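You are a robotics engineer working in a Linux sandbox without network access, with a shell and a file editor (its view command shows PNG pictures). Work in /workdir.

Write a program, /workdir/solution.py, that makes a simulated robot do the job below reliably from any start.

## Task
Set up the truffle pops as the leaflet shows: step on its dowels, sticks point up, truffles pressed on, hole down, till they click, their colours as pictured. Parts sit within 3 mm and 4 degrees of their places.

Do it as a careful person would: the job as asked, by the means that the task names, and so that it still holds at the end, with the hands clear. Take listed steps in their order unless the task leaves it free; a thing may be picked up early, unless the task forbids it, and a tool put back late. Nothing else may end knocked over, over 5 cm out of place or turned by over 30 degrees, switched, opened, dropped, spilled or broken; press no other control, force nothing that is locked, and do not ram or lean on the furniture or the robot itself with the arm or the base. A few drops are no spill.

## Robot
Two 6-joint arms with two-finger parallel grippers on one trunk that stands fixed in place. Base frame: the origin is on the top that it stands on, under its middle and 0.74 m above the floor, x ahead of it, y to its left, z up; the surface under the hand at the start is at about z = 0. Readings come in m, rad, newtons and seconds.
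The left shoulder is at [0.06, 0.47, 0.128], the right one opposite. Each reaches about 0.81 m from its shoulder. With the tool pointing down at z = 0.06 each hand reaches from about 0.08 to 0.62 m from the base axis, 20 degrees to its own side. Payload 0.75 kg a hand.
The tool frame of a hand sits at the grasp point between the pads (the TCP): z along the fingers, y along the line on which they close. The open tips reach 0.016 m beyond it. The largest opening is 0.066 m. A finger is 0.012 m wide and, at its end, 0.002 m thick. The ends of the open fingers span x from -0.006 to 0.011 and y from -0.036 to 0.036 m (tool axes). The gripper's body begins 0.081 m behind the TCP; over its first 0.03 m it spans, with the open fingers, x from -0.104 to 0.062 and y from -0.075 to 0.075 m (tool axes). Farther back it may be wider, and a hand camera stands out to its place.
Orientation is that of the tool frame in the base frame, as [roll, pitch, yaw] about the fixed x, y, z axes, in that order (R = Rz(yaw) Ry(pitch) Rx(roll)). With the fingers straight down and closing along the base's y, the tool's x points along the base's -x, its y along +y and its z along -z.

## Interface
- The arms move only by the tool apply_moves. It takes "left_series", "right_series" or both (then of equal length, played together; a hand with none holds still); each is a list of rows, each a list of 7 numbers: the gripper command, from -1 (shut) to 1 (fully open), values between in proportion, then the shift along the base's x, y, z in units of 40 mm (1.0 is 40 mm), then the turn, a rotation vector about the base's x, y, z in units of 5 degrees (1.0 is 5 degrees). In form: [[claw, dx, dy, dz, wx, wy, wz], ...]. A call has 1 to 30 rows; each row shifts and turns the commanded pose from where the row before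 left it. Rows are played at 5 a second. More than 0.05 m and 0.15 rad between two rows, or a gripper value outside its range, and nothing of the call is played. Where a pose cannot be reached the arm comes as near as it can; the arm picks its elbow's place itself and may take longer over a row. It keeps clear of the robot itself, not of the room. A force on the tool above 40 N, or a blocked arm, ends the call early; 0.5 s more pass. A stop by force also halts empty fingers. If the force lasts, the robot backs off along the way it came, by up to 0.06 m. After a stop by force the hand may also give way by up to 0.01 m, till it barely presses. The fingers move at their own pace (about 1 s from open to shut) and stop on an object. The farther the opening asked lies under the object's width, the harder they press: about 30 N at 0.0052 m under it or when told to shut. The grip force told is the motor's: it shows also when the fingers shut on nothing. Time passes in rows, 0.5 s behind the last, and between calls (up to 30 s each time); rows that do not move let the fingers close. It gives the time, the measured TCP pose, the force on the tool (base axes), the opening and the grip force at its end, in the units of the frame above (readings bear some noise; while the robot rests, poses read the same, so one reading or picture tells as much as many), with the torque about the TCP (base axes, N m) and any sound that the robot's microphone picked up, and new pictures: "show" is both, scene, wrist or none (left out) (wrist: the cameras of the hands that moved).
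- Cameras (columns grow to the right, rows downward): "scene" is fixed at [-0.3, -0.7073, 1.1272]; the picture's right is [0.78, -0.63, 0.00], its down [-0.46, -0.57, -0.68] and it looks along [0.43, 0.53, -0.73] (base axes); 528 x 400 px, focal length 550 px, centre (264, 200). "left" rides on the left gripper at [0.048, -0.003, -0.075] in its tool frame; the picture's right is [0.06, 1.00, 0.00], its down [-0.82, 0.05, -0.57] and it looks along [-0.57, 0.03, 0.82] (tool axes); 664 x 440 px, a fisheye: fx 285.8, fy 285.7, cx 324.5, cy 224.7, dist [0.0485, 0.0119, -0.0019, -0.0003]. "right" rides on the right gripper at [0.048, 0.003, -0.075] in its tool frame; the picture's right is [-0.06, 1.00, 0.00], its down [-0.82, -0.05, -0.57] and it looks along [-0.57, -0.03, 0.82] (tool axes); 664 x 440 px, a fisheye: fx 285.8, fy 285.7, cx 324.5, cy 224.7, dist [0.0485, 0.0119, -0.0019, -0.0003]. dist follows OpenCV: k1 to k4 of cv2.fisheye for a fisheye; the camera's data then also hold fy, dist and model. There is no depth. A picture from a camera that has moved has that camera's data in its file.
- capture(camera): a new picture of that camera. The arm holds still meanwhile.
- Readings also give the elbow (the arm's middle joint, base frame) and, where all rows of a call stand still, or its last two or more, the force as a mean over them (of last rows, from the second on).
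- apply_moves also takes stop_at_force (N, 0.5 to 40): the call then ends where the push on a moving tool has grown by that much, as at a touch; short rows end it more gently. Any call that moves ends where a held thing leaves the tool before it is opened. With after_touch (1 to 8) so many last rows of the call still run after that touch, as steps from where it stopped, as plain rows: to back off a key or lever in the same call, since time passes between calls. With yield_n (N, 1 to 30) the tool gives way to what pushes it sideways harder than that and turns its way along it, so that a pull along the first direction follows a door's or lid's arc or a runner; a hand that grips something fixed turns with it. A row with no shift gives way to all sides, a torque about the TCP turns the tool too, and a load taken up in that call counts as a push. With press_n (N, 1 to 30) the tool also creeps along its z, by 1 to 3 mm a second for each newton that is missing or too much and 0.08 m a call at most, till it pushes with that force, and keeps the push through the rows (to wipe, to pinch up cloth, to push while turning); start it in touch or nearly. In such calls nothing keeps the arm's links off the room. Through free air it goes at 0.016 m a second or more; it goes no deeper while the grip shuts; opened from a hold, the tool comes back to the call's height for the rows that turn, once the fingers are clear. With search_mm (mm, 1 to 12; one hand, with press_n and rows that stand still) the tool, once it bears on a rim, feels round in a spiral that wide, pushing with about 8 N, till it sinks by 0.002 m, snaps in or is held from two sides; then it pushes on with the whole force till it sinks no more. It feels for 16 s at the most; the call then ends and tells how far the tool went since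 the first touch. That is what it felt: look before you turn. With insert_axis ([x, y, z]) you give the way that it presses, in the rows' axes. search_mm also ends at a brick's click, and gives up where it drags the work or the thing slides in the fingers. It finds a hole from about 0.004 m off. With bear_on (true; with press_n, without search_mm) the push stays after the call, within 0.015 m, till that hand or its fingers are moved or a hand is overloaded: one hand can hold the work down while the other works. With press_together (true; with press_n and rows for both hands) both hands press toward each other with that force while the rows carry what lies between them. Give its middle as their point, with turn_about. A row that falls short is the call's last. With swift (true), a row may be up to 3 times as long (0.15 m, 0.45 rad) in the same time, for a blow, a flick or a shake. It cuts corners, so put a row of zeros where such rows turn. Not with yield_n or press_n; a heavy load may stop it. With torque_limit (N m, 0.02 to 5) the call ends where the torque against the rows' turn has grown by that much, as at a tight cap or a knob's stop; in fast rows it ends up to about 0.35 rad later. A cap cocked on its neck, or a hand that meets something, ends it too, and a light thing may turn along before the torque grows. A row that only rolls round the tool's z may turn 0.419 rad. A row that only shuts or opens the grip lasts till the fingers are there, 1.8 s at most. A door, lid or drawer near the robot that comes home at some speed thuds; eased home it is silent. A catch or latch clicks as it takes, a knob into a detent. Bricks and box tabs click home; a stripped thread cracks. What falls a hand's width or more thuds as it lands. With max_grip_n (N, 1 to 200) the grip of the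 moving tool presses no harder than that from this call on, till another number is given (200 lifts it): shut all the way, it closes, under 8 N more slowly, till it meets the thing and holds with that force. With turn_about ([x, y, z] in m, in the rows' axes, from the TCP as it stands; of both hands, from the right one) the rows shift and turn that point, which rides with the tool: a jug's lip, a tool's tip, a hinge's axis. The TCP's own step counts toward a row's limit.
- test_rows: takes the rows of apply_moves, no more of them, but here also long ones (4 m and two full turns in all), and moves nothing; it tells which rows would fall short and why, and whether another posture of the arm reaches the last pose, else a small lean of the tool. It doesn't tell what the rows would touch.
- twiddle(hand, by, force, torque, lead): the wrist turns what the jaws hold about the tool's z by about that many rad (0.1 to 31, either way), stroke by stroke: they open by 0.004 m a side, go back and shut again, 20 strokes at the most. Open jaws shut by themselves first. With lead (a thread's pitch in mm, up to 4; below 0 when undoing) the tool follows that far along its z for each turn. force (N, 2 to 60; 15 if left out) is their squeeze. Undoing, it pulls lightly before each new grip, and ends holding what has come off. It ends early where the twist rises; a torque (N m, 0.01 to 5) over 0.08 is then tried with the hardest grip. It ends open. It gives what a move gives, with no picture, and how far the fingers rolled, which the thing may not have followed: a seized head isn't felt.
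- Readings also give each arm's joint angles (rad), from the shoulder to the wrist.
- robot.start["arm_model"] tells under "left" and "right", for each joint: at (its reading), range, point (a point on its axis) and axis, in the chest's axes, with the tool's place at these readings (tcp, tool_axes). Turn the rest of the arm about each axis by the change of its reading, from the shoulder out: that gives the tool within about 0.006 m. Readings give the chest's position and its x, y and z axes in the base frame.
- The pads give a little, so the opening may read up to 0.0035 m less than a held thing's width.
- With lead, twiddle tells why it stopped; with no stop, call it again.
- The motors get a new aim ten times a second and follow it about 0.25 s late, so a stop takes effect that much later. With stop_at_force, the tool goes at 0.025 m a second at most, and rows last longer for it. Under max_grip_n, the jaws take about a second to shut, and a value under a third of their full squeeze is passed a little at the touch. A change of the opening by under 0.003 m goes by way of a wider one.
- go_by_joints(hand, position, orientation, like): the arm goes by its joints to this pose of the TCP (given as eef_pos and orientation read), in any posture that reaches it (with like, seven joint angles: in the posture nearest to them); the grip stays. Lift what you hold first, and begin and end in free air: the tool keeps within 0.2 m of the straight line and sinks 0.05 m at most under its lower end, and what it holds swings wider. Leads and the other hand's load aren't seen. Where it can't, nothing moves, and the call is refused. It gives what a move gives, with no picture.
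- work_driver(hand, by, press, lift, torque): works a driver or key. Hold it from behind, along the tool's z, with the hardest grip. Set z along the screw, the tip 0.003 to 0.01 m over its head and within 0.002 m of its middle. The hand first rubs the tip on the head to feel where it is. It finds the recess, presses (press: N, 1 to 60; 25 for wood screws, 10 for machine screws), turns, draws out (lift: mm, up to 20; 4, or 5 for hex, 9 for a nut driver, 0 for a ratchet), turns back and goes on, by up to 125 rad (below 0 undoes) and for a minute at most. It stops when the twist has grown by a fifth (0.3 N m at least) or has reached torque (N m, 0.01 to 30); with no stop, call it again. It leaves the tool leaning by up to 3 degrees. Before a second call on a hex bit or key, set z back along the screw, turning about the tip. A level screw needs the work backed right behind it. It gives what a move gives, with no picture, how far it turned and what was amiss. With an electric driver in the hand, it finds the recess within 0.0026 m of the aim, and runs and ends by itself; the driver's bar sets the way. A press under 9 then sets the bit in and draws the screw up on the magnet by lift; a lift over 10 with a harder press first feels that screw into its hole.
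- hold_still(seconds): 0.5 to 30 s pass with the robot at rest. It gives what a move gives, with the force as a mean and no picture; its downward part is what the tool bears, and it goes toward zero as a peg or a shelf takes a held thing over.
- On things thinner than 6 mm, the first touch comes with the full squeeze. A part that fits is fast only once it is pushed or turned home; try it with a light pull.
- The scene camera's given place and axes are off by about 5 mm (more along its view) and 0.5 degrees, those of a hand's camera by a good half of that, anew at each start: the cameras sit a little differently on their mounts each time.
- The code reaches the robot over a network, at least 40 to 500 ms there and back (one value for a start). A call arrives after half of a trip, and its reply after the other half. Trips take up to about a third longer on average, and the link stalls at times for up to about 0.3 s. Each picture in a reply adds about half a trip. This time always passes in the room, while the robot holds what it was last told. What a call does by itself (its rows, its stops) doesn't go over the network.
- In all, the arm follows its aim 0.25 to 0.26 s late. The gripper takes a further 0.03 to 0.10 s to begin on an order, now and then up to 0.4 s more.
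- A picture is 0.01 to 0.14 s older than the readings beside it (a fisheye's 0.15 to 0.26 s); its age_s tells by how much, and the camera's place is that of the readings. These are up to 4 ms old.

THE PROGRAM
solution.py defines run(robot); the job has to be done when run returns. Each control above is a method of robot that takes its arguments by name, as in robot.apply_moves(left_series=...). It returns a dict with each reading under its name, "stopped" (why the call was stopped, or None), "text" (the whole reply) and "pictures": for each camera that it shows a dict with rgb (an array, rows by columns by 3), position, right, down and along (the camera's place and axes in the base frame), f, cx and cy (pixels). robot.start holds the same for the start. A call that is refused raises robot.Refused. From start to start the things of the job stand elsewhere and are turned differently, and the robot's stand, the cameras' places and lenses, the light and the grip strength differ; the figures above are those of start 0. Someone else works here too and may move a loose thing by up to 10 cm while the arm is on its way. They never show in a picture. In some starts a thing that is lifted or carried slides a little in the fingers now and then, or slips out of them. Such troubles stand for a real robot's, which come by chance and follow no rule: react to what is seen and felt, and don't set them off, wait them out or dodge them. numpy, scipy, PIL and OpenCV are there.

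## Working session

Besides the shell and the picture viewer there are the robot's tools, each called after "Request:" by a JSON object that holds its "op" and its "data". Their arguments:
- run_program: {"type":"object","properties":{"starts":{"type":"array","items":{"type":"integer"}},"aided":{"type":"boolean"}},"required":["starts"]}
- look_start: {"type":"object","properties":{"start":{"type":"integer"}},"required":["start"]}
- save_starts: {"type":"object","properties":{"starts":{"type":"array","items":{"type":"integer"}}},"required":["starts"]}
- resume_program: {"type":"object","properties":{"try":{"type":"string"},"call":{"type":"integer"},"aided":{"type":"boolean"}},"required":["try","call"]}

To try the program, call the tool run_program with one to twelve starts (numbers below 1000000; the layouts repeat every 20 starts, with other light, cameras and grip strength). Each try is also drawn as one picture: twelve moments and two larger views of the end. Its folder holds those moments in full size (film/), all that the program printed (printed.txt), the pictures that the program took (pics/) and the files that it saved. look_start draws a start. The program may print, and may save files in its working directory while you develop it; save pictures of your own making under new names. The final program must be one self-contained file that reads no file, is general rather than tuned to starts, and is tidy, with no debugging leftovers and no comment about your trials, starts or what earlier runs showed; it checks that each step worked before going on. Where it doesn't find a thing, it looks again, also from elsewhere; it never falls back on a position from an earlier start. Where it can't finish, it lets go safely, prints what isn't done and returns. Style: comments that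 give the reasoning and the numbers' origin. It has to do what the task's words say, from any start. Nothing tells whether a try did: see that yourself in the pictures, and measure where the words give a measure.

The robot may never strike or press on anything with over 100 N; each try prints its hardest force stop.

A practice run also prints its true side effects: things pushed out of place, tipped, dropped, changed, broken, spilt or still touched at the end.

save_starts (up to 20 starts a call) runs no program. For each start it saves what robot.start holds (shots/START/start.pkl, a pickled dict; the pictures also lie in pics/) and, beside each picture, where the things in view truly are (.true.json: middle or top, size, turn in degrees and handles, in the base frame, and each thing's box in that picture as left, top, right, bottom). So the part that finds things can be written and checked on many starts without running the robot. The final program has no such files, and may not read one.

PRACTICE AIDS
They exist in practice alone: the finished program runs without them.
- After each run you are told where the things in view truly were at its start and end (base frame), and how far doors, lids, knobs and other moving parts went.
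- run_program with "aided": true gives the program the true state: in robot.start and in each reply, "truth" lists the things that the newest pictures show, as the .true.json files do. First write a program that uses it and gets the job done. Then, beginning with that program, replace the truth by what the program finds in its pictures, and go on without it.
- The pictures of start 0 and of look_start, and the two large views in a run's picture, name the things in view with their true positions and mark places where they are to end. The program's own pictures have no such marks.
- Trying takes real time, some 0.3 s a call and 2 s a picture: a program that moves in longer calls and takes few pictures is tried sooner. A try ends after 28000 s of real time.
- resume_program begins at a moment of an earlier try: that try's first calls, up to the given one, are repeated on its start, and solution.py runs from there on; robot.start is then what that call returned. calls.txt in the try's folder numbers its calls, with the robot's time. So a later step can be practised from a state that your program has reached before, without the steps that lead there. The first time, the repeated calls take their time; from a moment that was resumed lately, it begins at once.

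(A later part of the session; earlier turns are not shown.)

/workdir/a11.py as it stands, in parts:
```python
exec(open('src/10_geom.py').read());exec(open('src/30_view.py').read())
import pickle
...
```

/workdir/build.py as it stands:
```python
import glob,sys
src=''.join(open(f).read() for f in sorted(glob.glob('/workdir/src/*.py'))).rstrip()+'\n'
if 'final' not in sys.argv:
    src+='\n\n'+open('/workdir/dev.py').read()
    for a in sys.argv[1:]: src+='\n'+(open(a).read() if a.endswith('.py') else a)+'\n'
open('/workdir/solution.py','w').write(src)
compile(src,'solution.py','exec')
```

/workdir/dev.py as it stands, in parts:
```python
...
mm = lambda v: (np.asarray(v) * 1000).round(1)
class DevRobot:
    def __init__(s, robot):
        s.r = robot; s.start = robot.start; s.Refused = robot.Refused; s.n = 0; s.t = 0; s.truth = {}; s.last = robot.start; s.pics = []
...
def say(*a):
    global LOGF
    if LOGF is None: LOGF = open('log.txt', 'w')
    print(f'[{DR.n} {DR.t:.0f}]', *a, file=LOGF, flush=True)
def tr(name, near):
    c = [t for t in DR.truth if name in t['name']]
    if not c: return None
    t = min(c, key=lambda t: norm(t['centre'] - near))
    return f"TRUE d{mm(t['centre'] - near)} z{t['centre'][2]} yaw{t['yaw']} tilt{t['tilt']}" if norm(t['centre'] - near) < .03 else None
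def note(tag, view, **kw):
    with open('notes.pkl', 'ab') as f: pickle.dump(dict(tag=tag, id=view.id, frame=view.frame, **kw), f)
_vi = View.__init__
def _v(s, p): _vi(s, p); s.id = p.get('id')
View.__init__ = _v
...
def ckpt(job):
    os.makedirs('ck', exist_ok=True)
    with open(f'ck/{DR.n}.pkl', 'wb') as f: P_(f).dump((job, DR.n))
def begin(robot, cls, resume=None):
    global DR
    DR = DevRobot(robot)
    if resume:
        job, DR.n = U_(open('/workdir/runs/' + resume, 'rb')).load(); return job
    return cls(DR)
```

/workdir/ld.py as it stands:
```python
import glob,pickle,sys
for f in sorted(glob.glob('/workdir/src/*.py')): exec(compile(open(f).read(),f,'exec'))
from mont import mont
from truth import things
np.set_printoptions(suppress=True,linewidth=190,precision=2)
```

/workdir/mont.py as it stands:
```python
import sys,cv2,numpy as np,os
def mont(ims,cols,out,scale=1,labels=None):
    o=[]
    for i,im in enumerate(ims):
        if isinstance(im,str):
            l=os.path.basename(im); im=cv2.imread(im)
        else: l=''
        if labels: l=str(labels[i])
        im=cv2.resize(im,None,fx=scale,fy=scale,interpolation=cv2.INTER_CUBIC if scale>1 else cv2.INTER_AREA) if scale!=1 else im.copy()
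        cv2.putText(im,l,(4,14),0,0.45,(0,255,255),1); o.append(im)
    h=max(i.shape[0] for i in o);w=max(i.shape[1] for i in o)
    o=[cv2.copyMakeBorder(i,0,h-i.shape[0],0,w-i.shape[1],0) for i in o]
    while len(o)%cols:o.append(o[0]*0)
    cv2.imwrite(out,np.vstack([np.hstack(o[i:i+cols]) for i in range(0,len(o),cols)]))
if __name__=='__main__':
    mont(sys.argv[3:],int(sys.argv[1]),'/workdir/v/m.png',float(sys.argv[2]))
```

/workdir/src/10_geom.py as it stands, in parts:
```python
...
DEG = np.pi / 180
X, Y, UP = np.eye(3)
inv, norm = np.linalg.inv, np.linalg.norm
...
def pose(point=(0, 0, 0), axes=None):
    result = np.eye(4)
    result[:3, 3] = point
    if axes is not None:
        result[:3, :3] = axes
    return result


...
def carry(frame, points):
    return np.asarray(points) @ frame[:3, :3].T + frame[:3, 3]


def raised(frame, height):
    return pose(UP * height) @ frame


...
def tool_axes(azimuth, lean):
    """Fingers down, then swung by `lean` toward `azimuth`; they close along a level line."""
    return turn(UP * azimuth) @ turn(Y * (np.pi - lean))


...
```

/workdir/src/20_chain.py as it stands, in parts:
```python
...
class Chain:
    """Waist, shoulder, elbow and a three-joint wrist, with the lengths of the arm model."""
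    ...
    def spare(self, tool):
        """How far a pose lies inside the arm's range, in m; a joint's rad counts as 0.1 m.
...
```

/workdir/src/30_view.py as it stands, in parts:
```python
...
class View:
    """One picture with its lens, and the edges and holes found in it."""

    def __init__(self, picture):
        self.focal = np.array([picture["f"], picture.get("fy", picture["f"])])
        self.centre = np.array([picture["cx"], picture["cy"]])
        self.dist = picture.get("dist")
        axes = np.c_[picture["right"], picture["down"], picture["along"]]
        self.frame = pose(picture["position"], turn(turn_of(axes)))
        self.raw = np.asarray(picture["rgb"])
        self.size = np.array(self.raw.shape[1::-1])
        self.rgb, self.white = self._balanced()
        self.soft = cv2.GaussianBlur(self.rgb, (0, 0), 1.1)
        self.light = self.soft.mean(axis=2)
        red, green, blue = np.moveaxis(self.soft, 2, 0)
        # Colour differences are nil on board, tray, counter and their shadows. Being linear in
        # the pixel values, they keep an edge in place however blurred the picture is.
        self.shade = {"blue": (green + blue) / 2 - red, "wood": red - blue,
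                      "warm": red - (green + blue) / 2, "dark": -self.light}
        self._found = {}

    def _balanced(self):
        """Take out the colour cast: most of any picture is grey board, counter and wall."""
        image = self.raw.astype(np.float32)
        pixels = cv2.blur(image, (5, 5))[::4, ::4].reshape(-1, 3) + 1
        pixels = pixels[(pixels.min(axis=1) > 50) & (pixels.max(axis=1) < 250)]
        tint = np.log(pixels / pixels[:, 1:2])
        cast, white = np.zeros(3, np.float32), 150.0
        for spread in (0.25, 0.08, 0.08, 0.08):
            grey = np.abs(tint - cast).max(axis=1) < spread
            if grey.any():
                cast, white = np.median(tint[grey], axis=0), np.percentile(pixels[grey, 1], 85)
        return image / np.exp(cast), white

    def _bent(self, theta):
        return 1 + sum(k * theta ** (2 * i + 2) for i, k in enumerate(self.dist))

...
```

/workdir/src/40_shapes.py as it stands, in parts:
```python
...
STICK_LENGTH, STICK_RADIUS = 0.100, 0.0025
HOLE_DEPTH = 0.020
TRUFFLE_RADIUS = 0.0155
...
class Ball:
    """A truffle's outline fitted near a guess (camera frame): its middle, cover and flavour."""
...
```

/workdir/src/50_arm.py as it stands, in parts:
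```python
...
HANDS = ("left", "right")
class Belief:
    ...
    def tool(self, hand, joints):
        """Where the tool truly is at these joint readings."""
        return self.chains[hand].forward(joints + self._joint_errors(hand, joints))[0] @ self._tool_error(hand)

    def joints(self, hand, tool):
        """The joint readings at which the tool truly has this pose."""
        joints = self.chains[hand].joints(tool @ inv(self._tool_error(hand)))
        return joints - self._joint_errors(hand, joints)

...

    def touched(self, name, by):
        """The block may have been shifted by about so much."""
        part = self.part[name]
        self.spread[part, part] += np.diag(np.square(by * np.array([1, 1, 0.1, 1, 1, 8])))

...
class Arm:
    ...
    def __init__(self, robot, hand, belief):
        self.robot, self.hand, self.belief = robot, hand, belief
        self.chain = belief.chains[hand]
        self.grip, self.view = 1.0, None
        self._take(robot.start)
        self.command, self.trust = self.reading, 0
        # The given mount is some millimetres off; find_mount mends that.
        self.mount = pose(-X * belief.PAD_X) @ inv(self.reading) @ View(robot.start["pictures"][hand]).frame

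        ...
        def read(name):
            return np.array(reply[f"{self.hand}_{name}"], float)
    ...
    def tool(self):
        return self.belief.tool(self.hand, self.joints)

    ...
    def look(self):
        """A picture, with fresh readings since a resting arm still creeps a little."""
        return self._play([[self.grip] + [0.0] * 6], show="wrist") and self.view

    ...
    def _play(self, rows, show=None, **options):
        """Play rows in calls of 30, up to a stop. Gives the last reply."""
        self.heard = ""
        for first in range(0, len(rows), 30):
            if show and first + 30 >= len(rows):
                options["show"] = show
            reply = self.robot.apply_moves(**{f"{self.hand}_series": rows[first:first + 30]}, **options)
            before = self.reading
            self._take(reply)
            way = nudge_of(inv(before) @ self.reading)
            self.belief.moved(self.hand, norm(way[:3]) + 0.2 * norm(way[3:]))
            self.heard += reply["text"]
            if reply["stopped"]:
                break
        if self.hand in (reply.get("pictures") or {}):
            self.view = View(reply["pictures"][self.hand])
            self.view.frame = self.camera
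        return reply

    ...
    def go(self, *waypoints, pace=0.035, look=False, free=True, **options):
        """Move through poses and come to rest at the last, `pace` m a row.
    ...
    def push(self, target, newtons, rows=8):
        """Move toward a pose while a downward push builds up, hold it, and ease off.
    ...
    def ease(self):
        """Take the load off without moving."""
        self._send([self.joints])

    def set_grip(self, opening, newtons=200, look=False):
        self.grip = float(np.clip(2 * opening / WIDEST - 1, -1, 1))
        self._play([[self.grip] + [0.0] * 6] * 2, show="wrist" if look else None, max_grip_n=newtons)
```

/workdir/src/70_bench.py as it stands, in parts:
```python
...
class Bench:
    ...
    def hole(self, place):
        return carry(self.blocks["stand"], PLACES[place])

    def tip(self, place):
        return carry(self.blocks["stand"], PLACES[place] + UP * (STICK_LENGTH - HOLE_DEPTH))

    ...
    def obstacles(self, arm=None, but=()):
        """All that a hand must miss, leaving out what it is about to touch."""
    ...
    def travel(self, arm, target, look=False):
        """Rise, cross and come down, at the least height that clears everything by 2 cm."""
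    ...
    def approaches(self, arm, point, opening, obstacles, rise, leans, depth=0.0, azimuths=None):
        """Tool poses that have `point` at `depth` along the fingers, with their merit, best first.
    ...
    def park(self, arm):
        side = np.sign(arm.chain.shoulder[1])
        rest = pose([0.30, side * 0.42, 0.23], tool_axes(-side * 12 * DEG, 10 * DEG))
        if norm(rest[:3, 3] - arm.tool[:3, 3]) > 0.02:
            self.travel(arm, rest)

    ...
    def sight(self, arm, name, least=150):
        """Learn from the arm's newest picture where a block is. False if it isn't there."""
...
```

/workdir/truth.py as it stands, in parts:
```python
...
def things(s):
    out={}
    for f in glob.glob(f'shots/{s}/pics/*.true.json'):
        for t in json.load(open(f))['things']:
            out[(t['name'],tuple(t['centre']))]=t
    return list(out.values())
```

View /workdir/v/m.png

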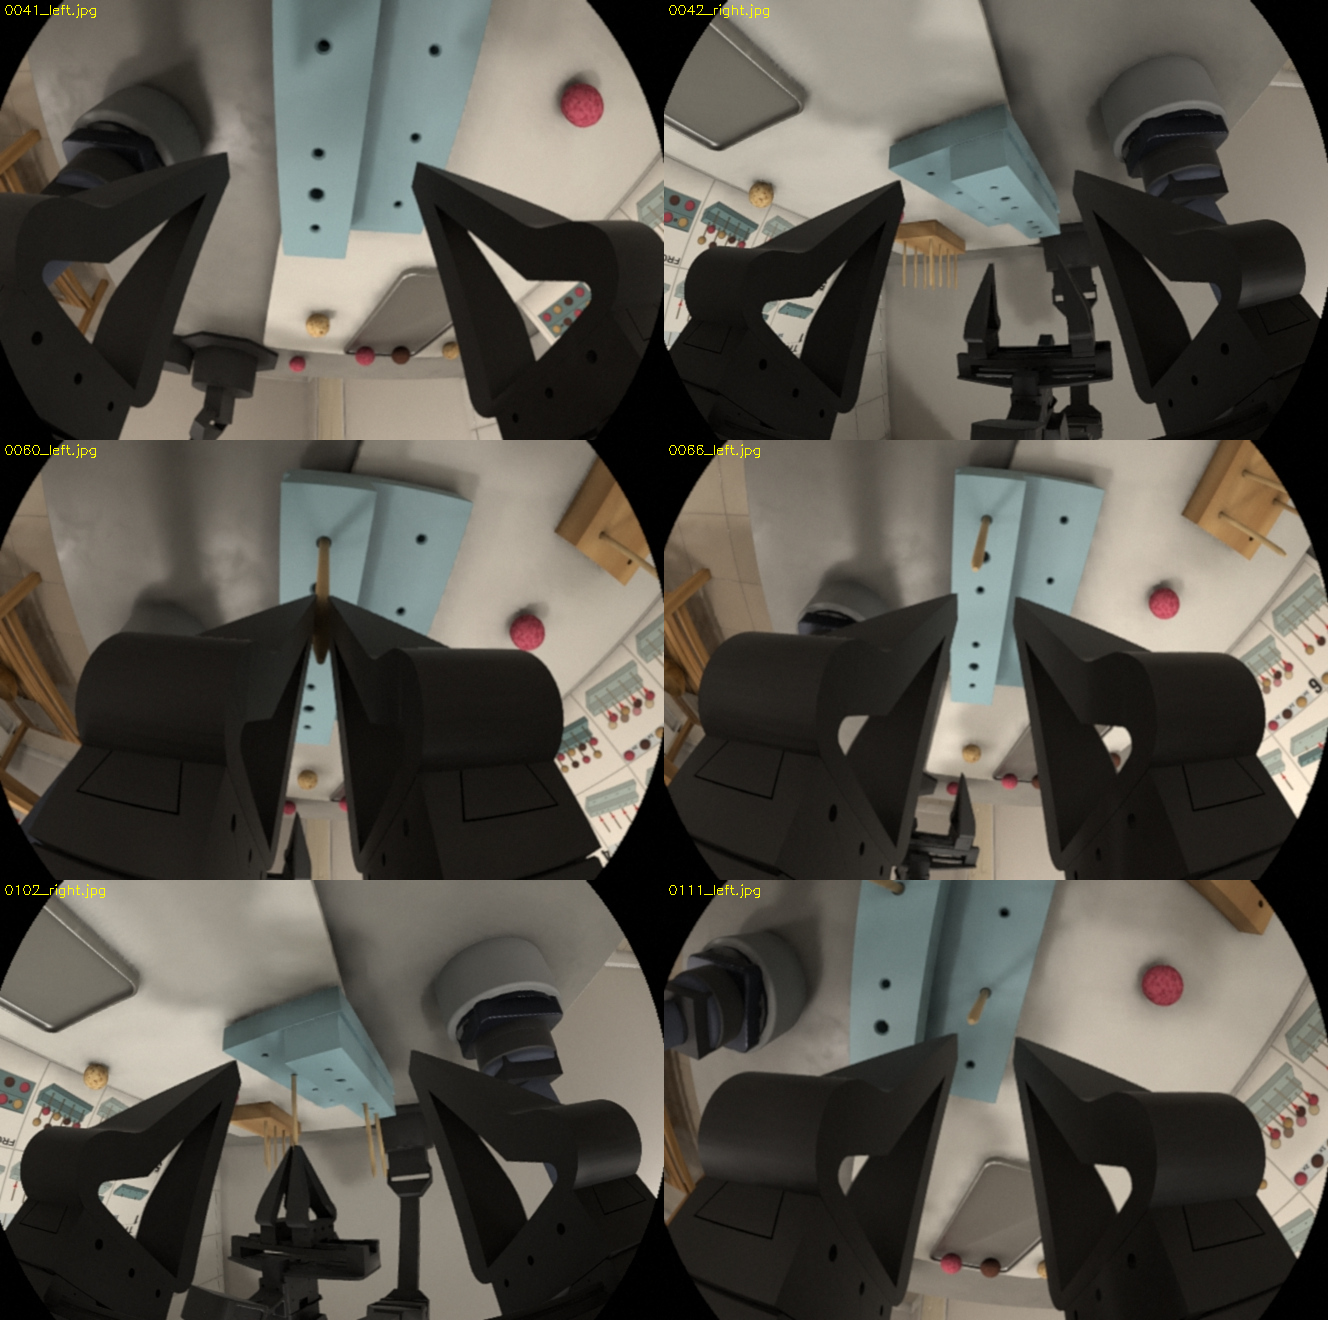

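```bash
cd /workdir && grep -v ' fit ' runs/006_start2/log.txt | head -8| cut -c1-200; grep 'fit . stand' runs/006_start2/log.txt | cut -c1-100 | awk 'NR<=22 || NR>40'; cat truth.py; python3 -c "
from truth import things
for s in range(20):
    T=things(s)
    print(s,[(t['name'],[round(x,3) for x in t['centre']],t['yaw'],t['tilt']) for t in T if 'stand' in t['name']])
print([t['name'] for t in T])
print(T[0])
"
```

```text
[21 77] cpu 4.360909066
[21 77] stand TRUE d[-2.7  0.1 -4. ] z0.034 yaw101.0 tilt0 100.42236434161329 [0.002 0.002 1.   ]
[21 77] step TRUE d[ -1.2   2.2 -14.7] z0.029 yaw-90.0 tilt0 89.78756068643482 [-0.022  0.002  1.   ]
[21 77] None
[21 77] raspberry [322.1 128.5  27. ] TRUE d[-4.1  1.5  2. ] z0.029 yaw-83.0 tilt0
[21 77] almond [ 196.5 -217.5   27. ] TRUE d[-0.5 -1.5  2. ] z0.029 yaw51.0 tilt0
[21 77] raspberry [ 299.8 -311.6   27. ] TRUE d[-2.8 -0.4  6. ] z0.033 yaw-71.0 tilt0
[21 77] cocoa [ 363.3 -302.8   27. ] TRUE d[-4.3 -0.2  6. ] z0.033 yaw-177.0 tilt0
[7 18]       fit l stand e722 h4 s3.2 [-2.2  0.2 -7.4] [ 0.5 -0.7 -0.4]
[7 18]       fit l stand e722 h0 s3.3 [ 2.1 -0.2 -7.5] [-0.5  0.6 -0.4]
[7 18]       fit l stand e722 h4 s3.2 [-2.2  0.2 -7.4] [ 0.5 -0.7 -0.4]
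[9 26]       fit l stand e831 h3 s1.1 [ 2.8 -0.2 -0.8] [ 0.2 -0.4  0.1]
[10 30]       fit l stand e654 h4 s2.1 [ 3.1 -2.4 -3.4] [-0.3 -0.7  0.4]
[11 34]       fit l stand e623 h2 s1.5 [-0.4  1.7 -0.5] [-0.2  0.3  0.1]
[13 46]       fit r stand e669 h4 s1.6 [ 5.3 10.6  2. ] [-0.3 -0.2  2.6]
[14 50]       fit r stand e706 h4 s1.2 [-0.1 -0.5  1.5] [-0.3  0.  -0.2]
[15 56]       fit r stand e600 h3 s1.7 [ 1.7 -1.7 -1.2] [-0.5 -0.6 -0.4]
[29 98]       fit l stand e187 h0 s0.2 [ 0.2  0.4 -0.1] [ 0.1 -0.   0. ]
[30 100]       fit l stand e240 h1 s1.0 [ 0.8 -0.1 -0. ] [ 0.1 -0.   0.1]
[31 102]       fit l stand e248 h1 s0.9 [ 0.2 -0.6 -0. ] [ 0.   0.  -0.1]
[32 104]       fit l stand e248 h1 s1.1 [-0.1 -0.7  0.1] [-0.   0.1 -0.1]
[33 105]       fit l stand e241 h1 s1.3 [ 0.3  0.6 -0.4] [ 0.2 -0.   0. ]
[34 108]       fit l stand e0 h0 s0.0 [0. 0. 0.] [0. 0. 0.]
[39 118]       fit l stand e0 h0 s0.0 [0. 0. 0.] [0. 0. 0.]
[41 122]       fit l stand e580 h7 s5.5 [1.2 1.8 1.4] [-1.2  0.2 -0.5]
[42 127]       fit r stand e474 h2 s4.2 [-1.5 -1.6  4.2] [-2.   0.5  0. ]
[52 149]       fit l stand e377 h3 s1.0 [0.  0.7 0. ] [-0.1  0.1  0. ]
[53 151]       fit l stand e371 h3 s1.1 [-0.1  0.   0.3] [-0.2  0.  -0.2]
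[54 153]       fit l stand e371 h3 s0.7 [-0.2  0.2 -0. ] [-0.1  0.1 -0. ]
[55 154]       fit l stand e366 h3 s0.7 [ 0.3 -0.1 -0.2] [-0.1 -0.  -0. ]
import json,glob
def things(s):
    out={}
    for f in glob.glob(f'shots/{s}/pics/*.true.json'):
        for t in json.load(open(f))['things']:
            out[(t['name'],tuple(t['centre']))]=t
    return list(out.values())
0 [('pop stand', [0.2, 0.093, 0.034], -141.0, 0)]
1 [('pop stand', [0.199, -0.004, 0.034], -64.0, 0)]
2 [('pop stand', [0.165, 0.086, 0.034], 101.0, 0)]
3 [('pop stand', [0.175, 0.106, 0.034], -135.0, 0)]
4 [('pop stand', [0.236, 0.004, 0.034], -89.0, 0)]
5 [('pop stand', [0.227, -0.013, 0.033], 154.0, 1)]
6 [('pop stand', [0.181, -0.02, 0.034], 83.0, 0)]
7 [('pop stand', [0.188, -0.163, 0.034], 86.0, 0)]
8 [('pop stand', [0.182, 0.135, 0.034], 107.0, 0)]
9 [('pop stand', [0.239, 0.063, 0.034], -175.0, 0)]
10 [('pop stand', [0.228, -0.041, 0.033], -1.0, 1)]
11 [('pop stand', [0.299, 0.072, 0.034], -90.0, 0)]
12 [('pop stand', [0.218, -0.004, 0.034], 65.0, 0)]
13 [('pop stand', [0.21, 0.04, 0.033], 136.0, 2)]
14 [('pop stand', [0.289, -0.031, 0.034], -89.0, 0)]
15 [('pop stand', [0.21, 0.027, 0.034], 27.0, 0)]
16 [('pop stand', [0.272, 0.116, 0.034], -47.0, 0)]
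17 [('pop stand', [0.216, 0.113, 0.034], -68.0, 0)]
18 [('pop stand', [0.227, -0.036, 0.034], -62.0, 0)]
19 [('pop stand', [0.212, -0.045, 0.034], -122.0, 0)]
['pop stand', 'upper step', 'pop stick', 'pop stick', 'pop stick', 'pop stick', 'pop stick', 'pop stick', 'pop stick', 'pop stick', 'raspberry truffle', 'cocoa truffle', 'almond truffle', 'raspberry truffle', 'almond truffle', 'raspberry truffle']
{'name': 'pop stand', 'centre': [0.212, -0.045, 0.034], 'size': [0.22, 0.11, 0.04], 'yaw': -122.0, 'tilt': 0, 'foot_top_z': [0.014, 0.054], 'box': [-18, -121, 263, 136]}
```

View /workdir/runs/006_start2/film.png

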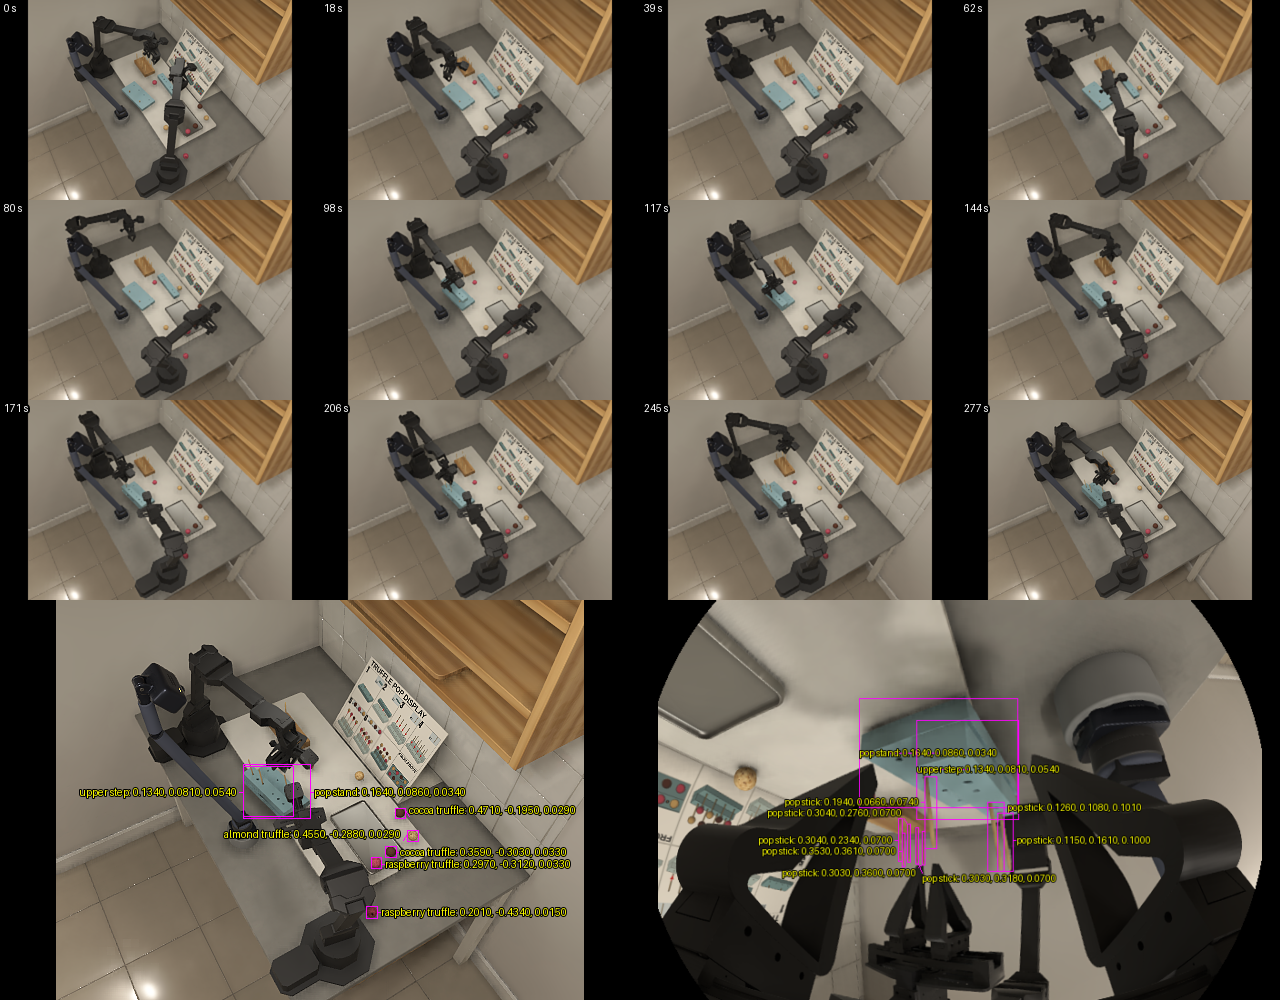

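```bash
cd /workdir && cat > t1.py <<'E'
from ld import *
import json
R='runs/006_start2/'
P=pickle.load(open('shots/2/start.pkl','rb'))['pictures']
def V(f):
    cam=f.split('_')[-1][:-4];p=dict(P[cam]);p['rgb']=cv2.imread(f)[...,::-1];return View(p)
for f in sorted(glob.glob(R+'im/*left.jpg'))[::5]+sorted(glob.glob(R+'im/*right.jpg'))[::2]:
    v=V(f);print(f[-14:],(v.raw[200,300]/v.rgb[200,300]).round(3)*100,round(v.white), v.raw[380:400,150:170].mean().round(1))
E
python3 t1.py; cd runs/006_start2/im; python3 /workdir/mont.py 2 1 0019_right.jpg 0020_right.jpg 0021_right.jpg 0018_right.jpg
```

```text
/0002_left.jpg [106.5 100.   89.7] 160 148.2
/0010_left.jpg [106.2 100.   90.9] 180 60.2
/0026_left.jpg [106.2 100.   90.6] 166 53.8
/0032_left.jpg [106.  100.   91.1] 179 27.4
/0044_left.jpg [106.  100.   90.7] 181 30.6
/0049_left.jpg [106.  100.   90.6] 174 22.6
/0055_left.jpg [105.9 100.   90.9] 192 33.3
/0066_left.jpg [106.  100.   90.8] 192 30.1
/0075_left.jpg [105.8 100.   91.1] 185 25.3
/0081_left.jpg [105.9 100.   91.2] 178 22.5
/0092_left.jpg [106.1 100.   90. ] 187 32.6
/0098_left.jpg [105.9 100.   90.9] 186 29.4
/0104_left.jpg [105.9 100.   90.9] 181 27.1
0004_right.jpg [104.  100.   91.4] 139 18.1
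0014_right.jpg [104.  100.   91.2] 158 14.7
0016_right.jpg [103.7 100.   92. ] 181 22.1
0018_right.jpg [103.9 100.   91.6] 177 25.0
0020_right.jpg [103.9 100.   91.7] 155 18.3
0042_right.jpg [103.8 100.   91.6] 167 16.4
0080_right.jpg [103.8 100.   91.6] 175 18.5
```

View /workdir/v/m.png

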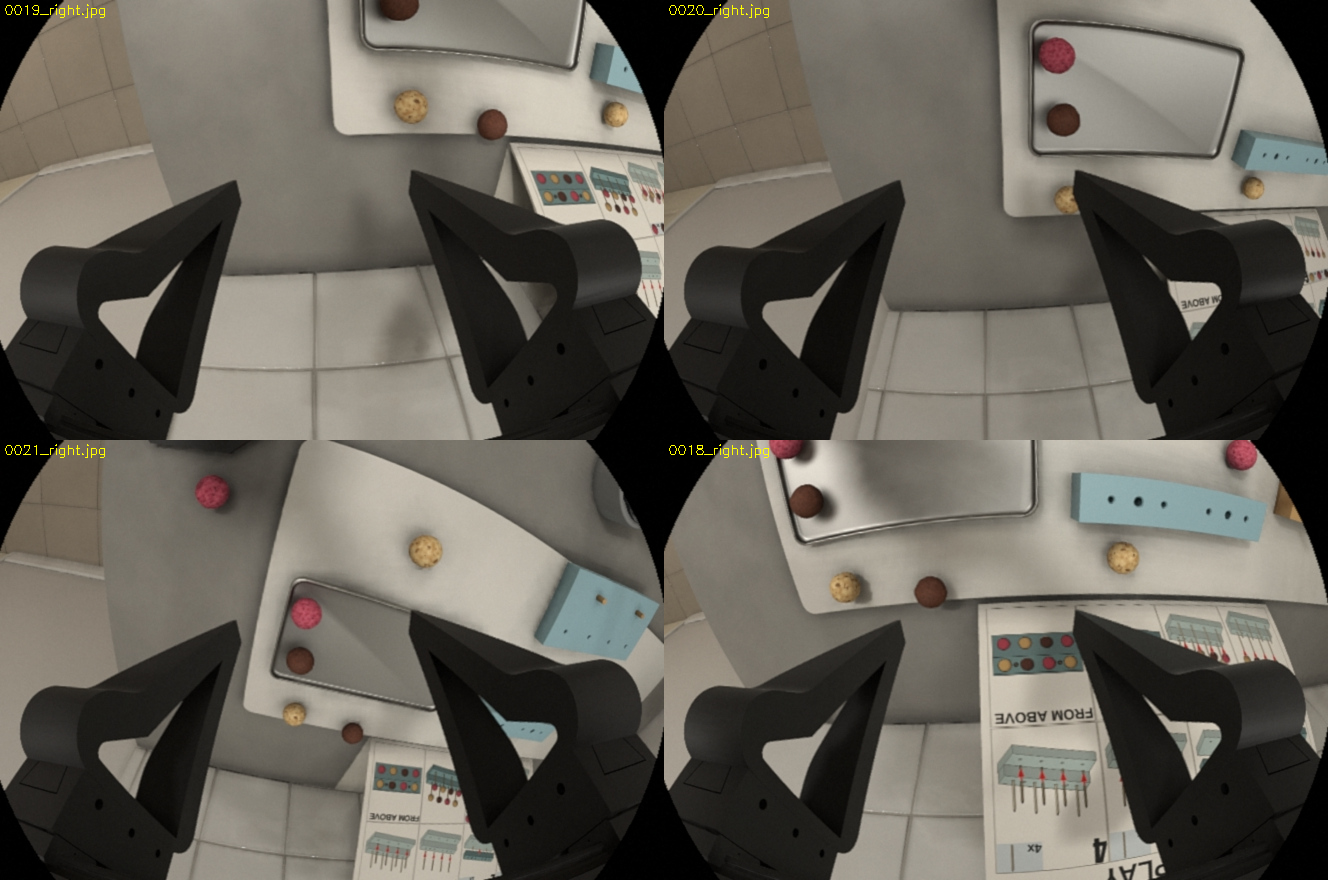

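```bash
cd /workdir && python3 - <<'E'
import re
def sub(f,a,b):
    s=open(f).read();assert s.count(a)==1,(f,a,s.count(a));open(f,'w').write(s.replace(a,b))
sub('src/30_view.py','def __init__(self, picture):','def __init__(self, picture, cast=None):')
sub('src/30_view.py','self.rgb, self.white = self._balanced()','self.cast, self.white = self._balance(cast)\n        self.rgb = self.raw.astype(np.float32) / np.exp(self.cast)')
s=open('src/30_view.py').read()
a=s.index('    def _balanced(self):');b=s.index('    def _bent')
s=s[:a]+'''    def _balance(self, cast):
        """The colour cast, unless known, and the level of white: board, counter and wall are grey."""
        pixels = cv2.blur(self.raw.astype(np.float32), (5, 5))[::4, ::4].reshape(-1, 3) + 1
        pixels = pixels[(pixels.min(axis=1) > 50) & (pixels.max(axis=1) < 250)]
        tint = np.log(pixels / pixels[:, 1:2])
        if cast is None:
            cast = np.zeros(3, np.float32)
            for spread in (0.25, 0.08, 0.08, 0.08):
                grey = np.abs(tint - cast).max(axis=1) < spread
                cast = np.median(tint[grey], axis=0) if grey.any() else cast
        grey = np.abs(tint - cast).max(axis=1) < 0.08
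        return cast, np.percentile(pixels[grey if grey.sum() > 500 else slice(None), 1], 85)

'''+s[b:]
open('src/30_view.py','w').write(s)
sub('src/50_arm.py','''        self.mount = pose(-X * belief.PAD_X) @ inv(self.reading) @ View(robot.start["pictures"][hand]).frame''','''        self.mount = pose(-X * belief.PAD_X) @ inv(self.reading) @ self.view.frame''')
sub('src/50_arm.py','self.grip, self.view = 1.0, None','self.grip, self.view = 1.0, View(robot.start["pictures"][hand])\n        self.cast = self.view.cast')
sub('src/50_arm.py','View(reply["pictures"][self.hand])','View(reply["pictures"][self.hand], self.cast)')
sub('src/50_arm.py','''    def touched(self, name, by):
        """The block may have been shifted by about so much."""
        part = self.part[name]
        self.spread[part, part] += np.diag(np.square(by * np.array([1, 1, 0.1, 1, 1, 8])))''','''    def touched(self, name, times=1.0):
        """The block may have slid a little, or rocked on the board's edge."""
        part = self.part[name]
        self.spread[part, part] += np.diag(np.square(times * np.r_[0.001, 0.001, 0.0004, 0.8 * DEG, 0.5 * DEG, 0.5 * DEG]))''')
sub('dev.py','def _v(s, p): _vi(s, p);','def _v(s, p, *a): _vi(s, p, *a);')
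sub('src/40_shapes.py','HOLE_DEPTH = 0.020','HOLE_DEPTH = 0.018')
E
cat > sub.py <<'E'
def sub(f,a,b):
    s=open(f).read();assert s.count(a)==1,(f,a,s.count(a));open(f,'w').write(s.replace(a,b))
def span(f,a,b,new):
    s=open(f).read();assert s.count(a)==1,(f,a,s.count(a));i=s.index(a);j=s.index(b,i+len(a)) if b else len(s);open(f,'w').write(s[:i]+new+s[j:])
E
cat > t1.py <<'E'
from ld import *
S=pickle.load(open('shots/2/start.pkl','rb'))
C={h:Chain(S['arm_model'][h],S['chest position']) for h in HANDS}
for z in(.22,.26,.3):
  for x in(.18,.24):
    for lean in (60,70,80,90):
      for az in (70,80,90):
        T=pose([x,-.03,z],tool_axes(az*DEG,lean*DEG));print(z,x,lean,az,(C['right'].joints(T)/DEG).round(0),round(C['right'].spare(T),3)) if z==.26 or (x==.18 and az==80) else 0
E
python3 t1.py; cat > t2.py <<'E'
from ld import *
exec(open('dev.py').read())
class R: start={};Refused=None
b=begin(R,None,'006_start2/ck/111.pkl');print(b.planted,[a.tool[:3,3] for a in b.arms],b.blocks)
E
python3 t2.py
```

```text
0.22 0.18 60 80 [ 72. -89. 111.  43.  11. -47.] -0.011
0.22 0.18 70 80 [  71.  -89.  118.  136.   12. -140.] -0.067
0.22 0.18 80 80 [  71.  -86.  123.  160.   28. -164.] -0.11
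0.22 0.18 90 80 [  71.  -82.  126.  167.   45. -171.] -0.121
0.26 0.18 60 70 [ 78. -91. 106. -23.  17.  26.] 0.0
0.26 0.18 60 80 [ 72. -91. 105.  25.  18. -28.] 0.001
0.26 0.18 60 90 [ 66. -90. 104.  51.  27. -60.] 0.018
0.26 0.18 70 70 [ 78. -92. 113. -93.   8.  95.] -0.017
0.26 0.18 70 80 [ 71. -92. 113.  92.   8. -95.] -0.015
0.26 0.18 70 90 [ 65. -90. 111.  87.  24. -96.] 0.012
0.26 0.18 80 70 [  78.  -91.  119. -154.   19.  157.] -0.1
0.26 0.18 80 80 [  71.  -91.  119.  152.   20. -155.] -0.095
0.26 0.18 80 90 [  64.  -89.  117.  120.   30. -129.] -0.04
0.26 0.18 90 70 [  78.  -88.  123. -166.   36.  168.] -0.119
0.26 0.18 90 80 [  71.  -88.  123.  164.   36. -167.] -0.116
0.26 0.18 90 90 [  63.  -86.  121.  139.   43. -148.] -0.073
0.26 0.24 60 70 [ 66. -88. 102.  11.  16. -12.] -0.002
0.26 0.24 60 80 [ 61. -87. 101.  45.  24. -52.] 0.011
0.26 0.24 60 90 [ 56. -84.  98.  57.  35. -70.] 0.031
0.26 0.24 70 70 [  66.  -89.  109.   98.    4. -100.] -0.024
0.26 0.24 70 80 [ 60. -87. 108.  88.  19. -95.] 0.003
0.26 0.24 70 90 [ 54. -85. 105.  84.  33. -97.] 0.023
0.26 0.24 80 70 [  66.  -88.  115.  168.   18. -169.] -0.122
0.26 0.24 80 80 [  59.  -86.  114.  128.   26. -135.] -0.053
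0.26 0.24 80 90 [  53.  -83.  110.  109.   38. -122.] -0.021
0.26 0.24 90 70 [  66.  -84.  119.  173.   35. -174.] -0.132
0.26 0.24 90 80 [  59.  -83.  118.  146.   40. -153.] -0.085
0.26 0.24 90 90 [  53.  -80.  114.  127.   49. -139.] -0.052
0.3 0.18 60 80 [ 72. -93.  99.  18.  25. -20.] 0.013
0.3 0.18 70 80 [ 71. -94. 107.  47.  11. -50.] -0.01
0.3 0.18 80 80 [  71.  -94.  113.  134.   13. -137.] -0.064
0.3 0.18 90 80 [  71.  -92.  118.  160.   28. -162.] -0.109
{2, 3, 5} [array([0.195, 0.065, 0.155]), array([ 0.123, -0.11 ,  0.126])] {'stand': array([[-0.157, -0.987, -0.022,  0.162],
       [ 0.987, -0.158,  0.008,  0.087],
       [-0.011, -0.021,  1.   ,  0.038],
       [ 0.   ,  0.   ,  0.   ,  1.   ]]), 'holder': array([[ 0.021, -1.   ,  0.001,  0.331],
       [ 1.   ,  0.021, -0.001,  0.295],
       [ 0.001,  0.001,  1.   ,  0.045],
       [ 0.   ,  0.   ,  0.   ,  1.   ]])}
```

```bash
cd /workdir && cat > t1.py <<'E'
from ld import *
S=pickle.load(open('shots/2/start.pkl','rb'))
C={h:Chain(S['arm_model'][h],S['chest position']) for h in HANDS}
for x in(.3,.35):
    for lean,az in ((70,85),(70,90),(65,85),(10,85),(15,-60),(-20,85)):
        T=pose([x,0.03,.26],tool_axes(az*DEG,lean*DEG));print(x,lean,az,(C['right'].joints(T)/DEG).round(0),round(C['right'].spare(T),3))
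    for lean,az in ((55,-90),(60,-90),(50,-90)):
        A=tool_axes(az*DEG,lean*DEG);T=pose(np.array([x,.03+.15,.22])-A@[.045,0,-.075],A);print(' obs',T[:3,3],lean,az,(C['left'].joints(T)/DEG).round(0),round(C['left'].spare(T),3))
E
python3 t1.py
cat > x2.py <<'E'
def run(robot):
    b=begin(robot,Bench,'006_start2/ck/111.pkl')
    L,R=b.arms
    L.cast=np.log([1.06,1,.906]).astype(np.float32);R.cast=np.log([1.038,1,.916]).astype(np.float32)
    b.park(L);L.set_grip(.066)
    A=tool_axes(-90*DEG,55*DEG);OBS=pose(np.array([.33,.18,.22])-A@L.mount[:3,3],A)
    arm=R
    for near,place,grip in(((.197,-.217),5,6),((.473,-.197),None,200)):
        t=min(b.truffles,key=lambda t:norm(t.middle[:2]-near))
        arm.set_grip(.05)
        g=b.approaches(arm,t.middle,.05,b.obstacles(arm,but=[t]),.06,[10],depth=.007)[0][1];G=inv(pose(t.middle))@g
        def see():
            B=Ball(arm.view,carry(inv(arm.view.frame),t.middle),25);t.middle=carry(arm.view.frame,B.middle)
            say('ball',B.cover,B.flavour,mm(t.middle),mm(carry(arm.mount,B.middle)),tr('truffle',t.middle));return carry(arm.mount,B.middle)
        b.travel(arm,raised(g,.05),look=True);see()
        for h in(.02,0,0):arm.go(raised(pose(t.middle)@G,h),pace=.015,look=True);see()
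        arm.set_grip(0,grip,look=True);c=see();say('opening',arm.opening);hole=arm.tool[:3,:3].T@-UP
        b.truffles.remove(t)
        arm.go(raised(arm.tool,.05),pace=.015,look=True);t.middle=carry(arm.tool,c);c=see()
        b.travel(arm,pose([.33,.03,.26],tool_axes(85*DEG,70*DEG)),look=True);t.middle=carry(arm.tool,c);c=see()
        b.travel(L,OBS,look=True);note('hole',L.view,middle=t.middle,hole=arm.tool[:3,:3]@hole)
        arm.go(pose([.33,.03,.26],tool_axes(85*DEG,35*DEG)));t.middle=carry(arm.tool,c);L.look();note('hole',L.view,middle=t.middle,hole=arm.tool[:3,:3]@hole)
        if place is None:break
        b.park(L)
        top=b.tip(place)
        Q=b.approaches(arm,top,.04,b.obstacles(arm,but=[('stick',place)]),.05,[10],depth=.007)[0][1][:3,:3]
        tg=lambda h:pose(b.tip(place)+UP*h,Q)@pose(-c)
        b.belief.touched('stand',2)
        b.travel(arm,tg(.055),look=True);b.sight(arm,'stand');note('tip',arm.view,foot=b.hole(place),tip=b.tip(place))
        for i in range(3):
            arm.go(tg(.022),pace=.015,look=True);b.sight(arm,'stand');t.middle=carry(arm.tool,c);c=see();say('err',mm(t.middle-b.tip(place)),tr('stick',b.tip(place)-UP*.05),tr('stand',b.blocks['stand'][:3,3]))
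        b.c,b.Q=c,Q;ckpt(b)
        for h in(.012,.008,.004,0):
            arm.go(tg(h),pace=.003,free=False,look=True);b.belief.touched('stand');b.sight(arm,'stand');t.middle=carry(arm.tool,c);see();say('down',h,mm(t.middle-b.tip(place)),arm.force,tr('stick',b.tip(place)-UP*.05))
        ckpt(b)
        arm.set_grip(0,200);say('opening',arm.opening)
        for F in(3,7,12,18):
            arm.push(arm.tool,F);arm.look();see();say('push',F,mm(t.middle-b.tip(place)),arm.force,tr('stick',b.tip(place)-UP*.05))
            if 'click' in arm.heard:break
        arm.ease();arm.set_grip(.05);arm.go(raised(arm.tool,.05),pace=.015,look=True);see();b.topped.add(place);say(tr('stick',b.tip(place)-UP*.05));ckpt(b)
E
python3 build.py x2.py
```

```text
0.3 70 85 [ 54. -71.  89.  80.  29. -90.] 0.021
0.3 70 90 [ 52. -70.  86.  79.  36. -91.] 0.032
0.3 65 85 [ 55. -71.  85.  64.  30. -74.] 0.023
0.3 10 85 [ 63. -32.   0.   4. 113. -20.] -0.023
0.3 15 -60 [ 69. -29.   0. -15. 128. 120.] -0.076
0.3 -20 85 [ 67. -27.   0.  -9. 136. -24.] -0.103
 obs [0.3  0.09 0.21] 55 -90 [-42. -83. 103. -60.  45.  84.] 0.048
 obs [0.3  0.09 0.22] 60 -90 [-40. -83. 105. -69.  45.  91.] 0.049
 obs [0.3  0.09 0.21] 50 -90 [-43. -82. 100. -52.  46.  76.] 0.05
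0.35 70 85 [ 49. -66.  81.  77.  35. -88.] 0.031
0.35 70 90 [ 47. -64.  78.  76.  41. -89.] 0.038
0.35 65 85 [ 49. -65.  77.  64.  36. -75.] 0.033
0.35 10 85 [ 58. -31.   0.   5. 112. -25.] -0.044
0.35 15 -60 [ 64. -28.   0. -15. 126. 116.] -0.093
0.35 -20 85 [ 62. -27.   0. -11. 135. -29.] -0.122
 obs [0.35 0.09 0.21] 55 -90 [-36. -76.  94. -59.  50.  85.] 0.057
 obs [0.35 0.09 0.22] 60 -90 [-35. -76.  96. -67.  50.  92.] 0.053
 obs [0.35 0.09 0.21] 50 -90 [-38. -75.  92. -52.  50.  79.] 0.058
```

```bash
cd /workdir && sed -i 's/\[.33,.03,.26\]/[.32,-.05,.26]/g; s/\[.33,.18,.22\]/[.32,.11,.22]/' x2.py && python3 build.py x2.py && tail -3 runs/006_start2/calls.txt | cut -c1-150
```

```text
109 273.5 s apply_moves
110 274.9 s apply_moves
111 276.9 s apply_moves
```

Request:
{"op": "resume_program", "data": {"try": "006_start2", "call": 111, "aided": true}}

```text
start 2: the program ran to its end; ended at 384 s after 45 calls; force stops 0; side effects: pop ball1 is still touched; picture: runs/007_start2/film.png
truly, at the start (base frame, m): pop stand middle [0.165, 0.086, 0.034], turned 101.0 degrees; upper step middle [0.384, 0.057, 0.029], turned -90.0 degrees; pop stick middle [0.304, 0.36, 0.07], turned -90.0 degrees; pop stick middle [0.304, 0.318, 0.07], turned -90.0 degrees; pop stick middle [0.304, 0.276, 0.07], turned -90.0 degrees; pop stick middle [0.304, 0.234, 0.07], turned -90.0 degrees; pop stick middle [0.354, 0.36, 0.07], turned -90.0 degrees; pop stick middle [0.354, 0.318, 0.07], turned -90.0 degrees; pop stick middle [0.354, 0.276, 0.07], turned -90.0 degrees; pop stick middle [0.354, 0.234, 0.07], turned -90.0 degrees; raspberry truffle middle [0.318, 0.13, 0.029], turned -83.0 degrees; cocoa truffle middle [0.471, -0.195, 0.029],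 turned -165.0 degrees; almond truffle middle [0.196, -0.219, 0.029], turned 51.0 degrees; raspberry truffle middle [0.297, -0.312, 0.033], turned -71.0 degrees; almond truffle middle [0.455, -0.288, 0.029], turned 159.0 degrees; raspberry truffle middle [0.201, -0.434, 0.015], turned 172.0 degrees
truly, at the end (base frame, m): pop stand middle [0.164, 0.086, 0.034], turned 101.0 degrees; upper step middle [0.136, 0.081, 0.055], turned -80.0 degrees; pop stick middle [0.197, 0.063, 0.072], turned -90.0 degrees; pop stick middle [0.131, 0.107, 0.102], turned 86.0 degrees; pop stick middle [0.121, 0.16, 0.102], turned -87.0 degrees; raspberry truffle middle [0.318, 0.13, 0.029], turned -83.0 degrees; cocoa truffle middle [0.321, -0.043, 0.255], turned -114.0 degrees; almond truffle middle [0.197, 0.06, 0.121], turned 77.0 degrees; raspberry truffle middle [0.297, -0.312, 0.033], turned -71.0 degrees; almond truffle middle [0.455, -0.288, 0.029], turned 159.0 degrees; raspberry truffle middle [0.201, -0.434, 0.015], turned 172.0 degrees; cocoa truffle middle [0.359, -0.303, 0.033], turned -177.0 degrees; almond truffle middle [0.442, 0.001, 0.029], turned -14.0 degrees; white cutting board middle [0.309, 0.057, 0.007], turned -90.0 degrees; truffle pop leaflet middle [0.596, 0.06, 0.133], turned -90.0 degrees; chilling tray middle [0.333, -0.211, 0.02], turned -90.0 degrees
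```

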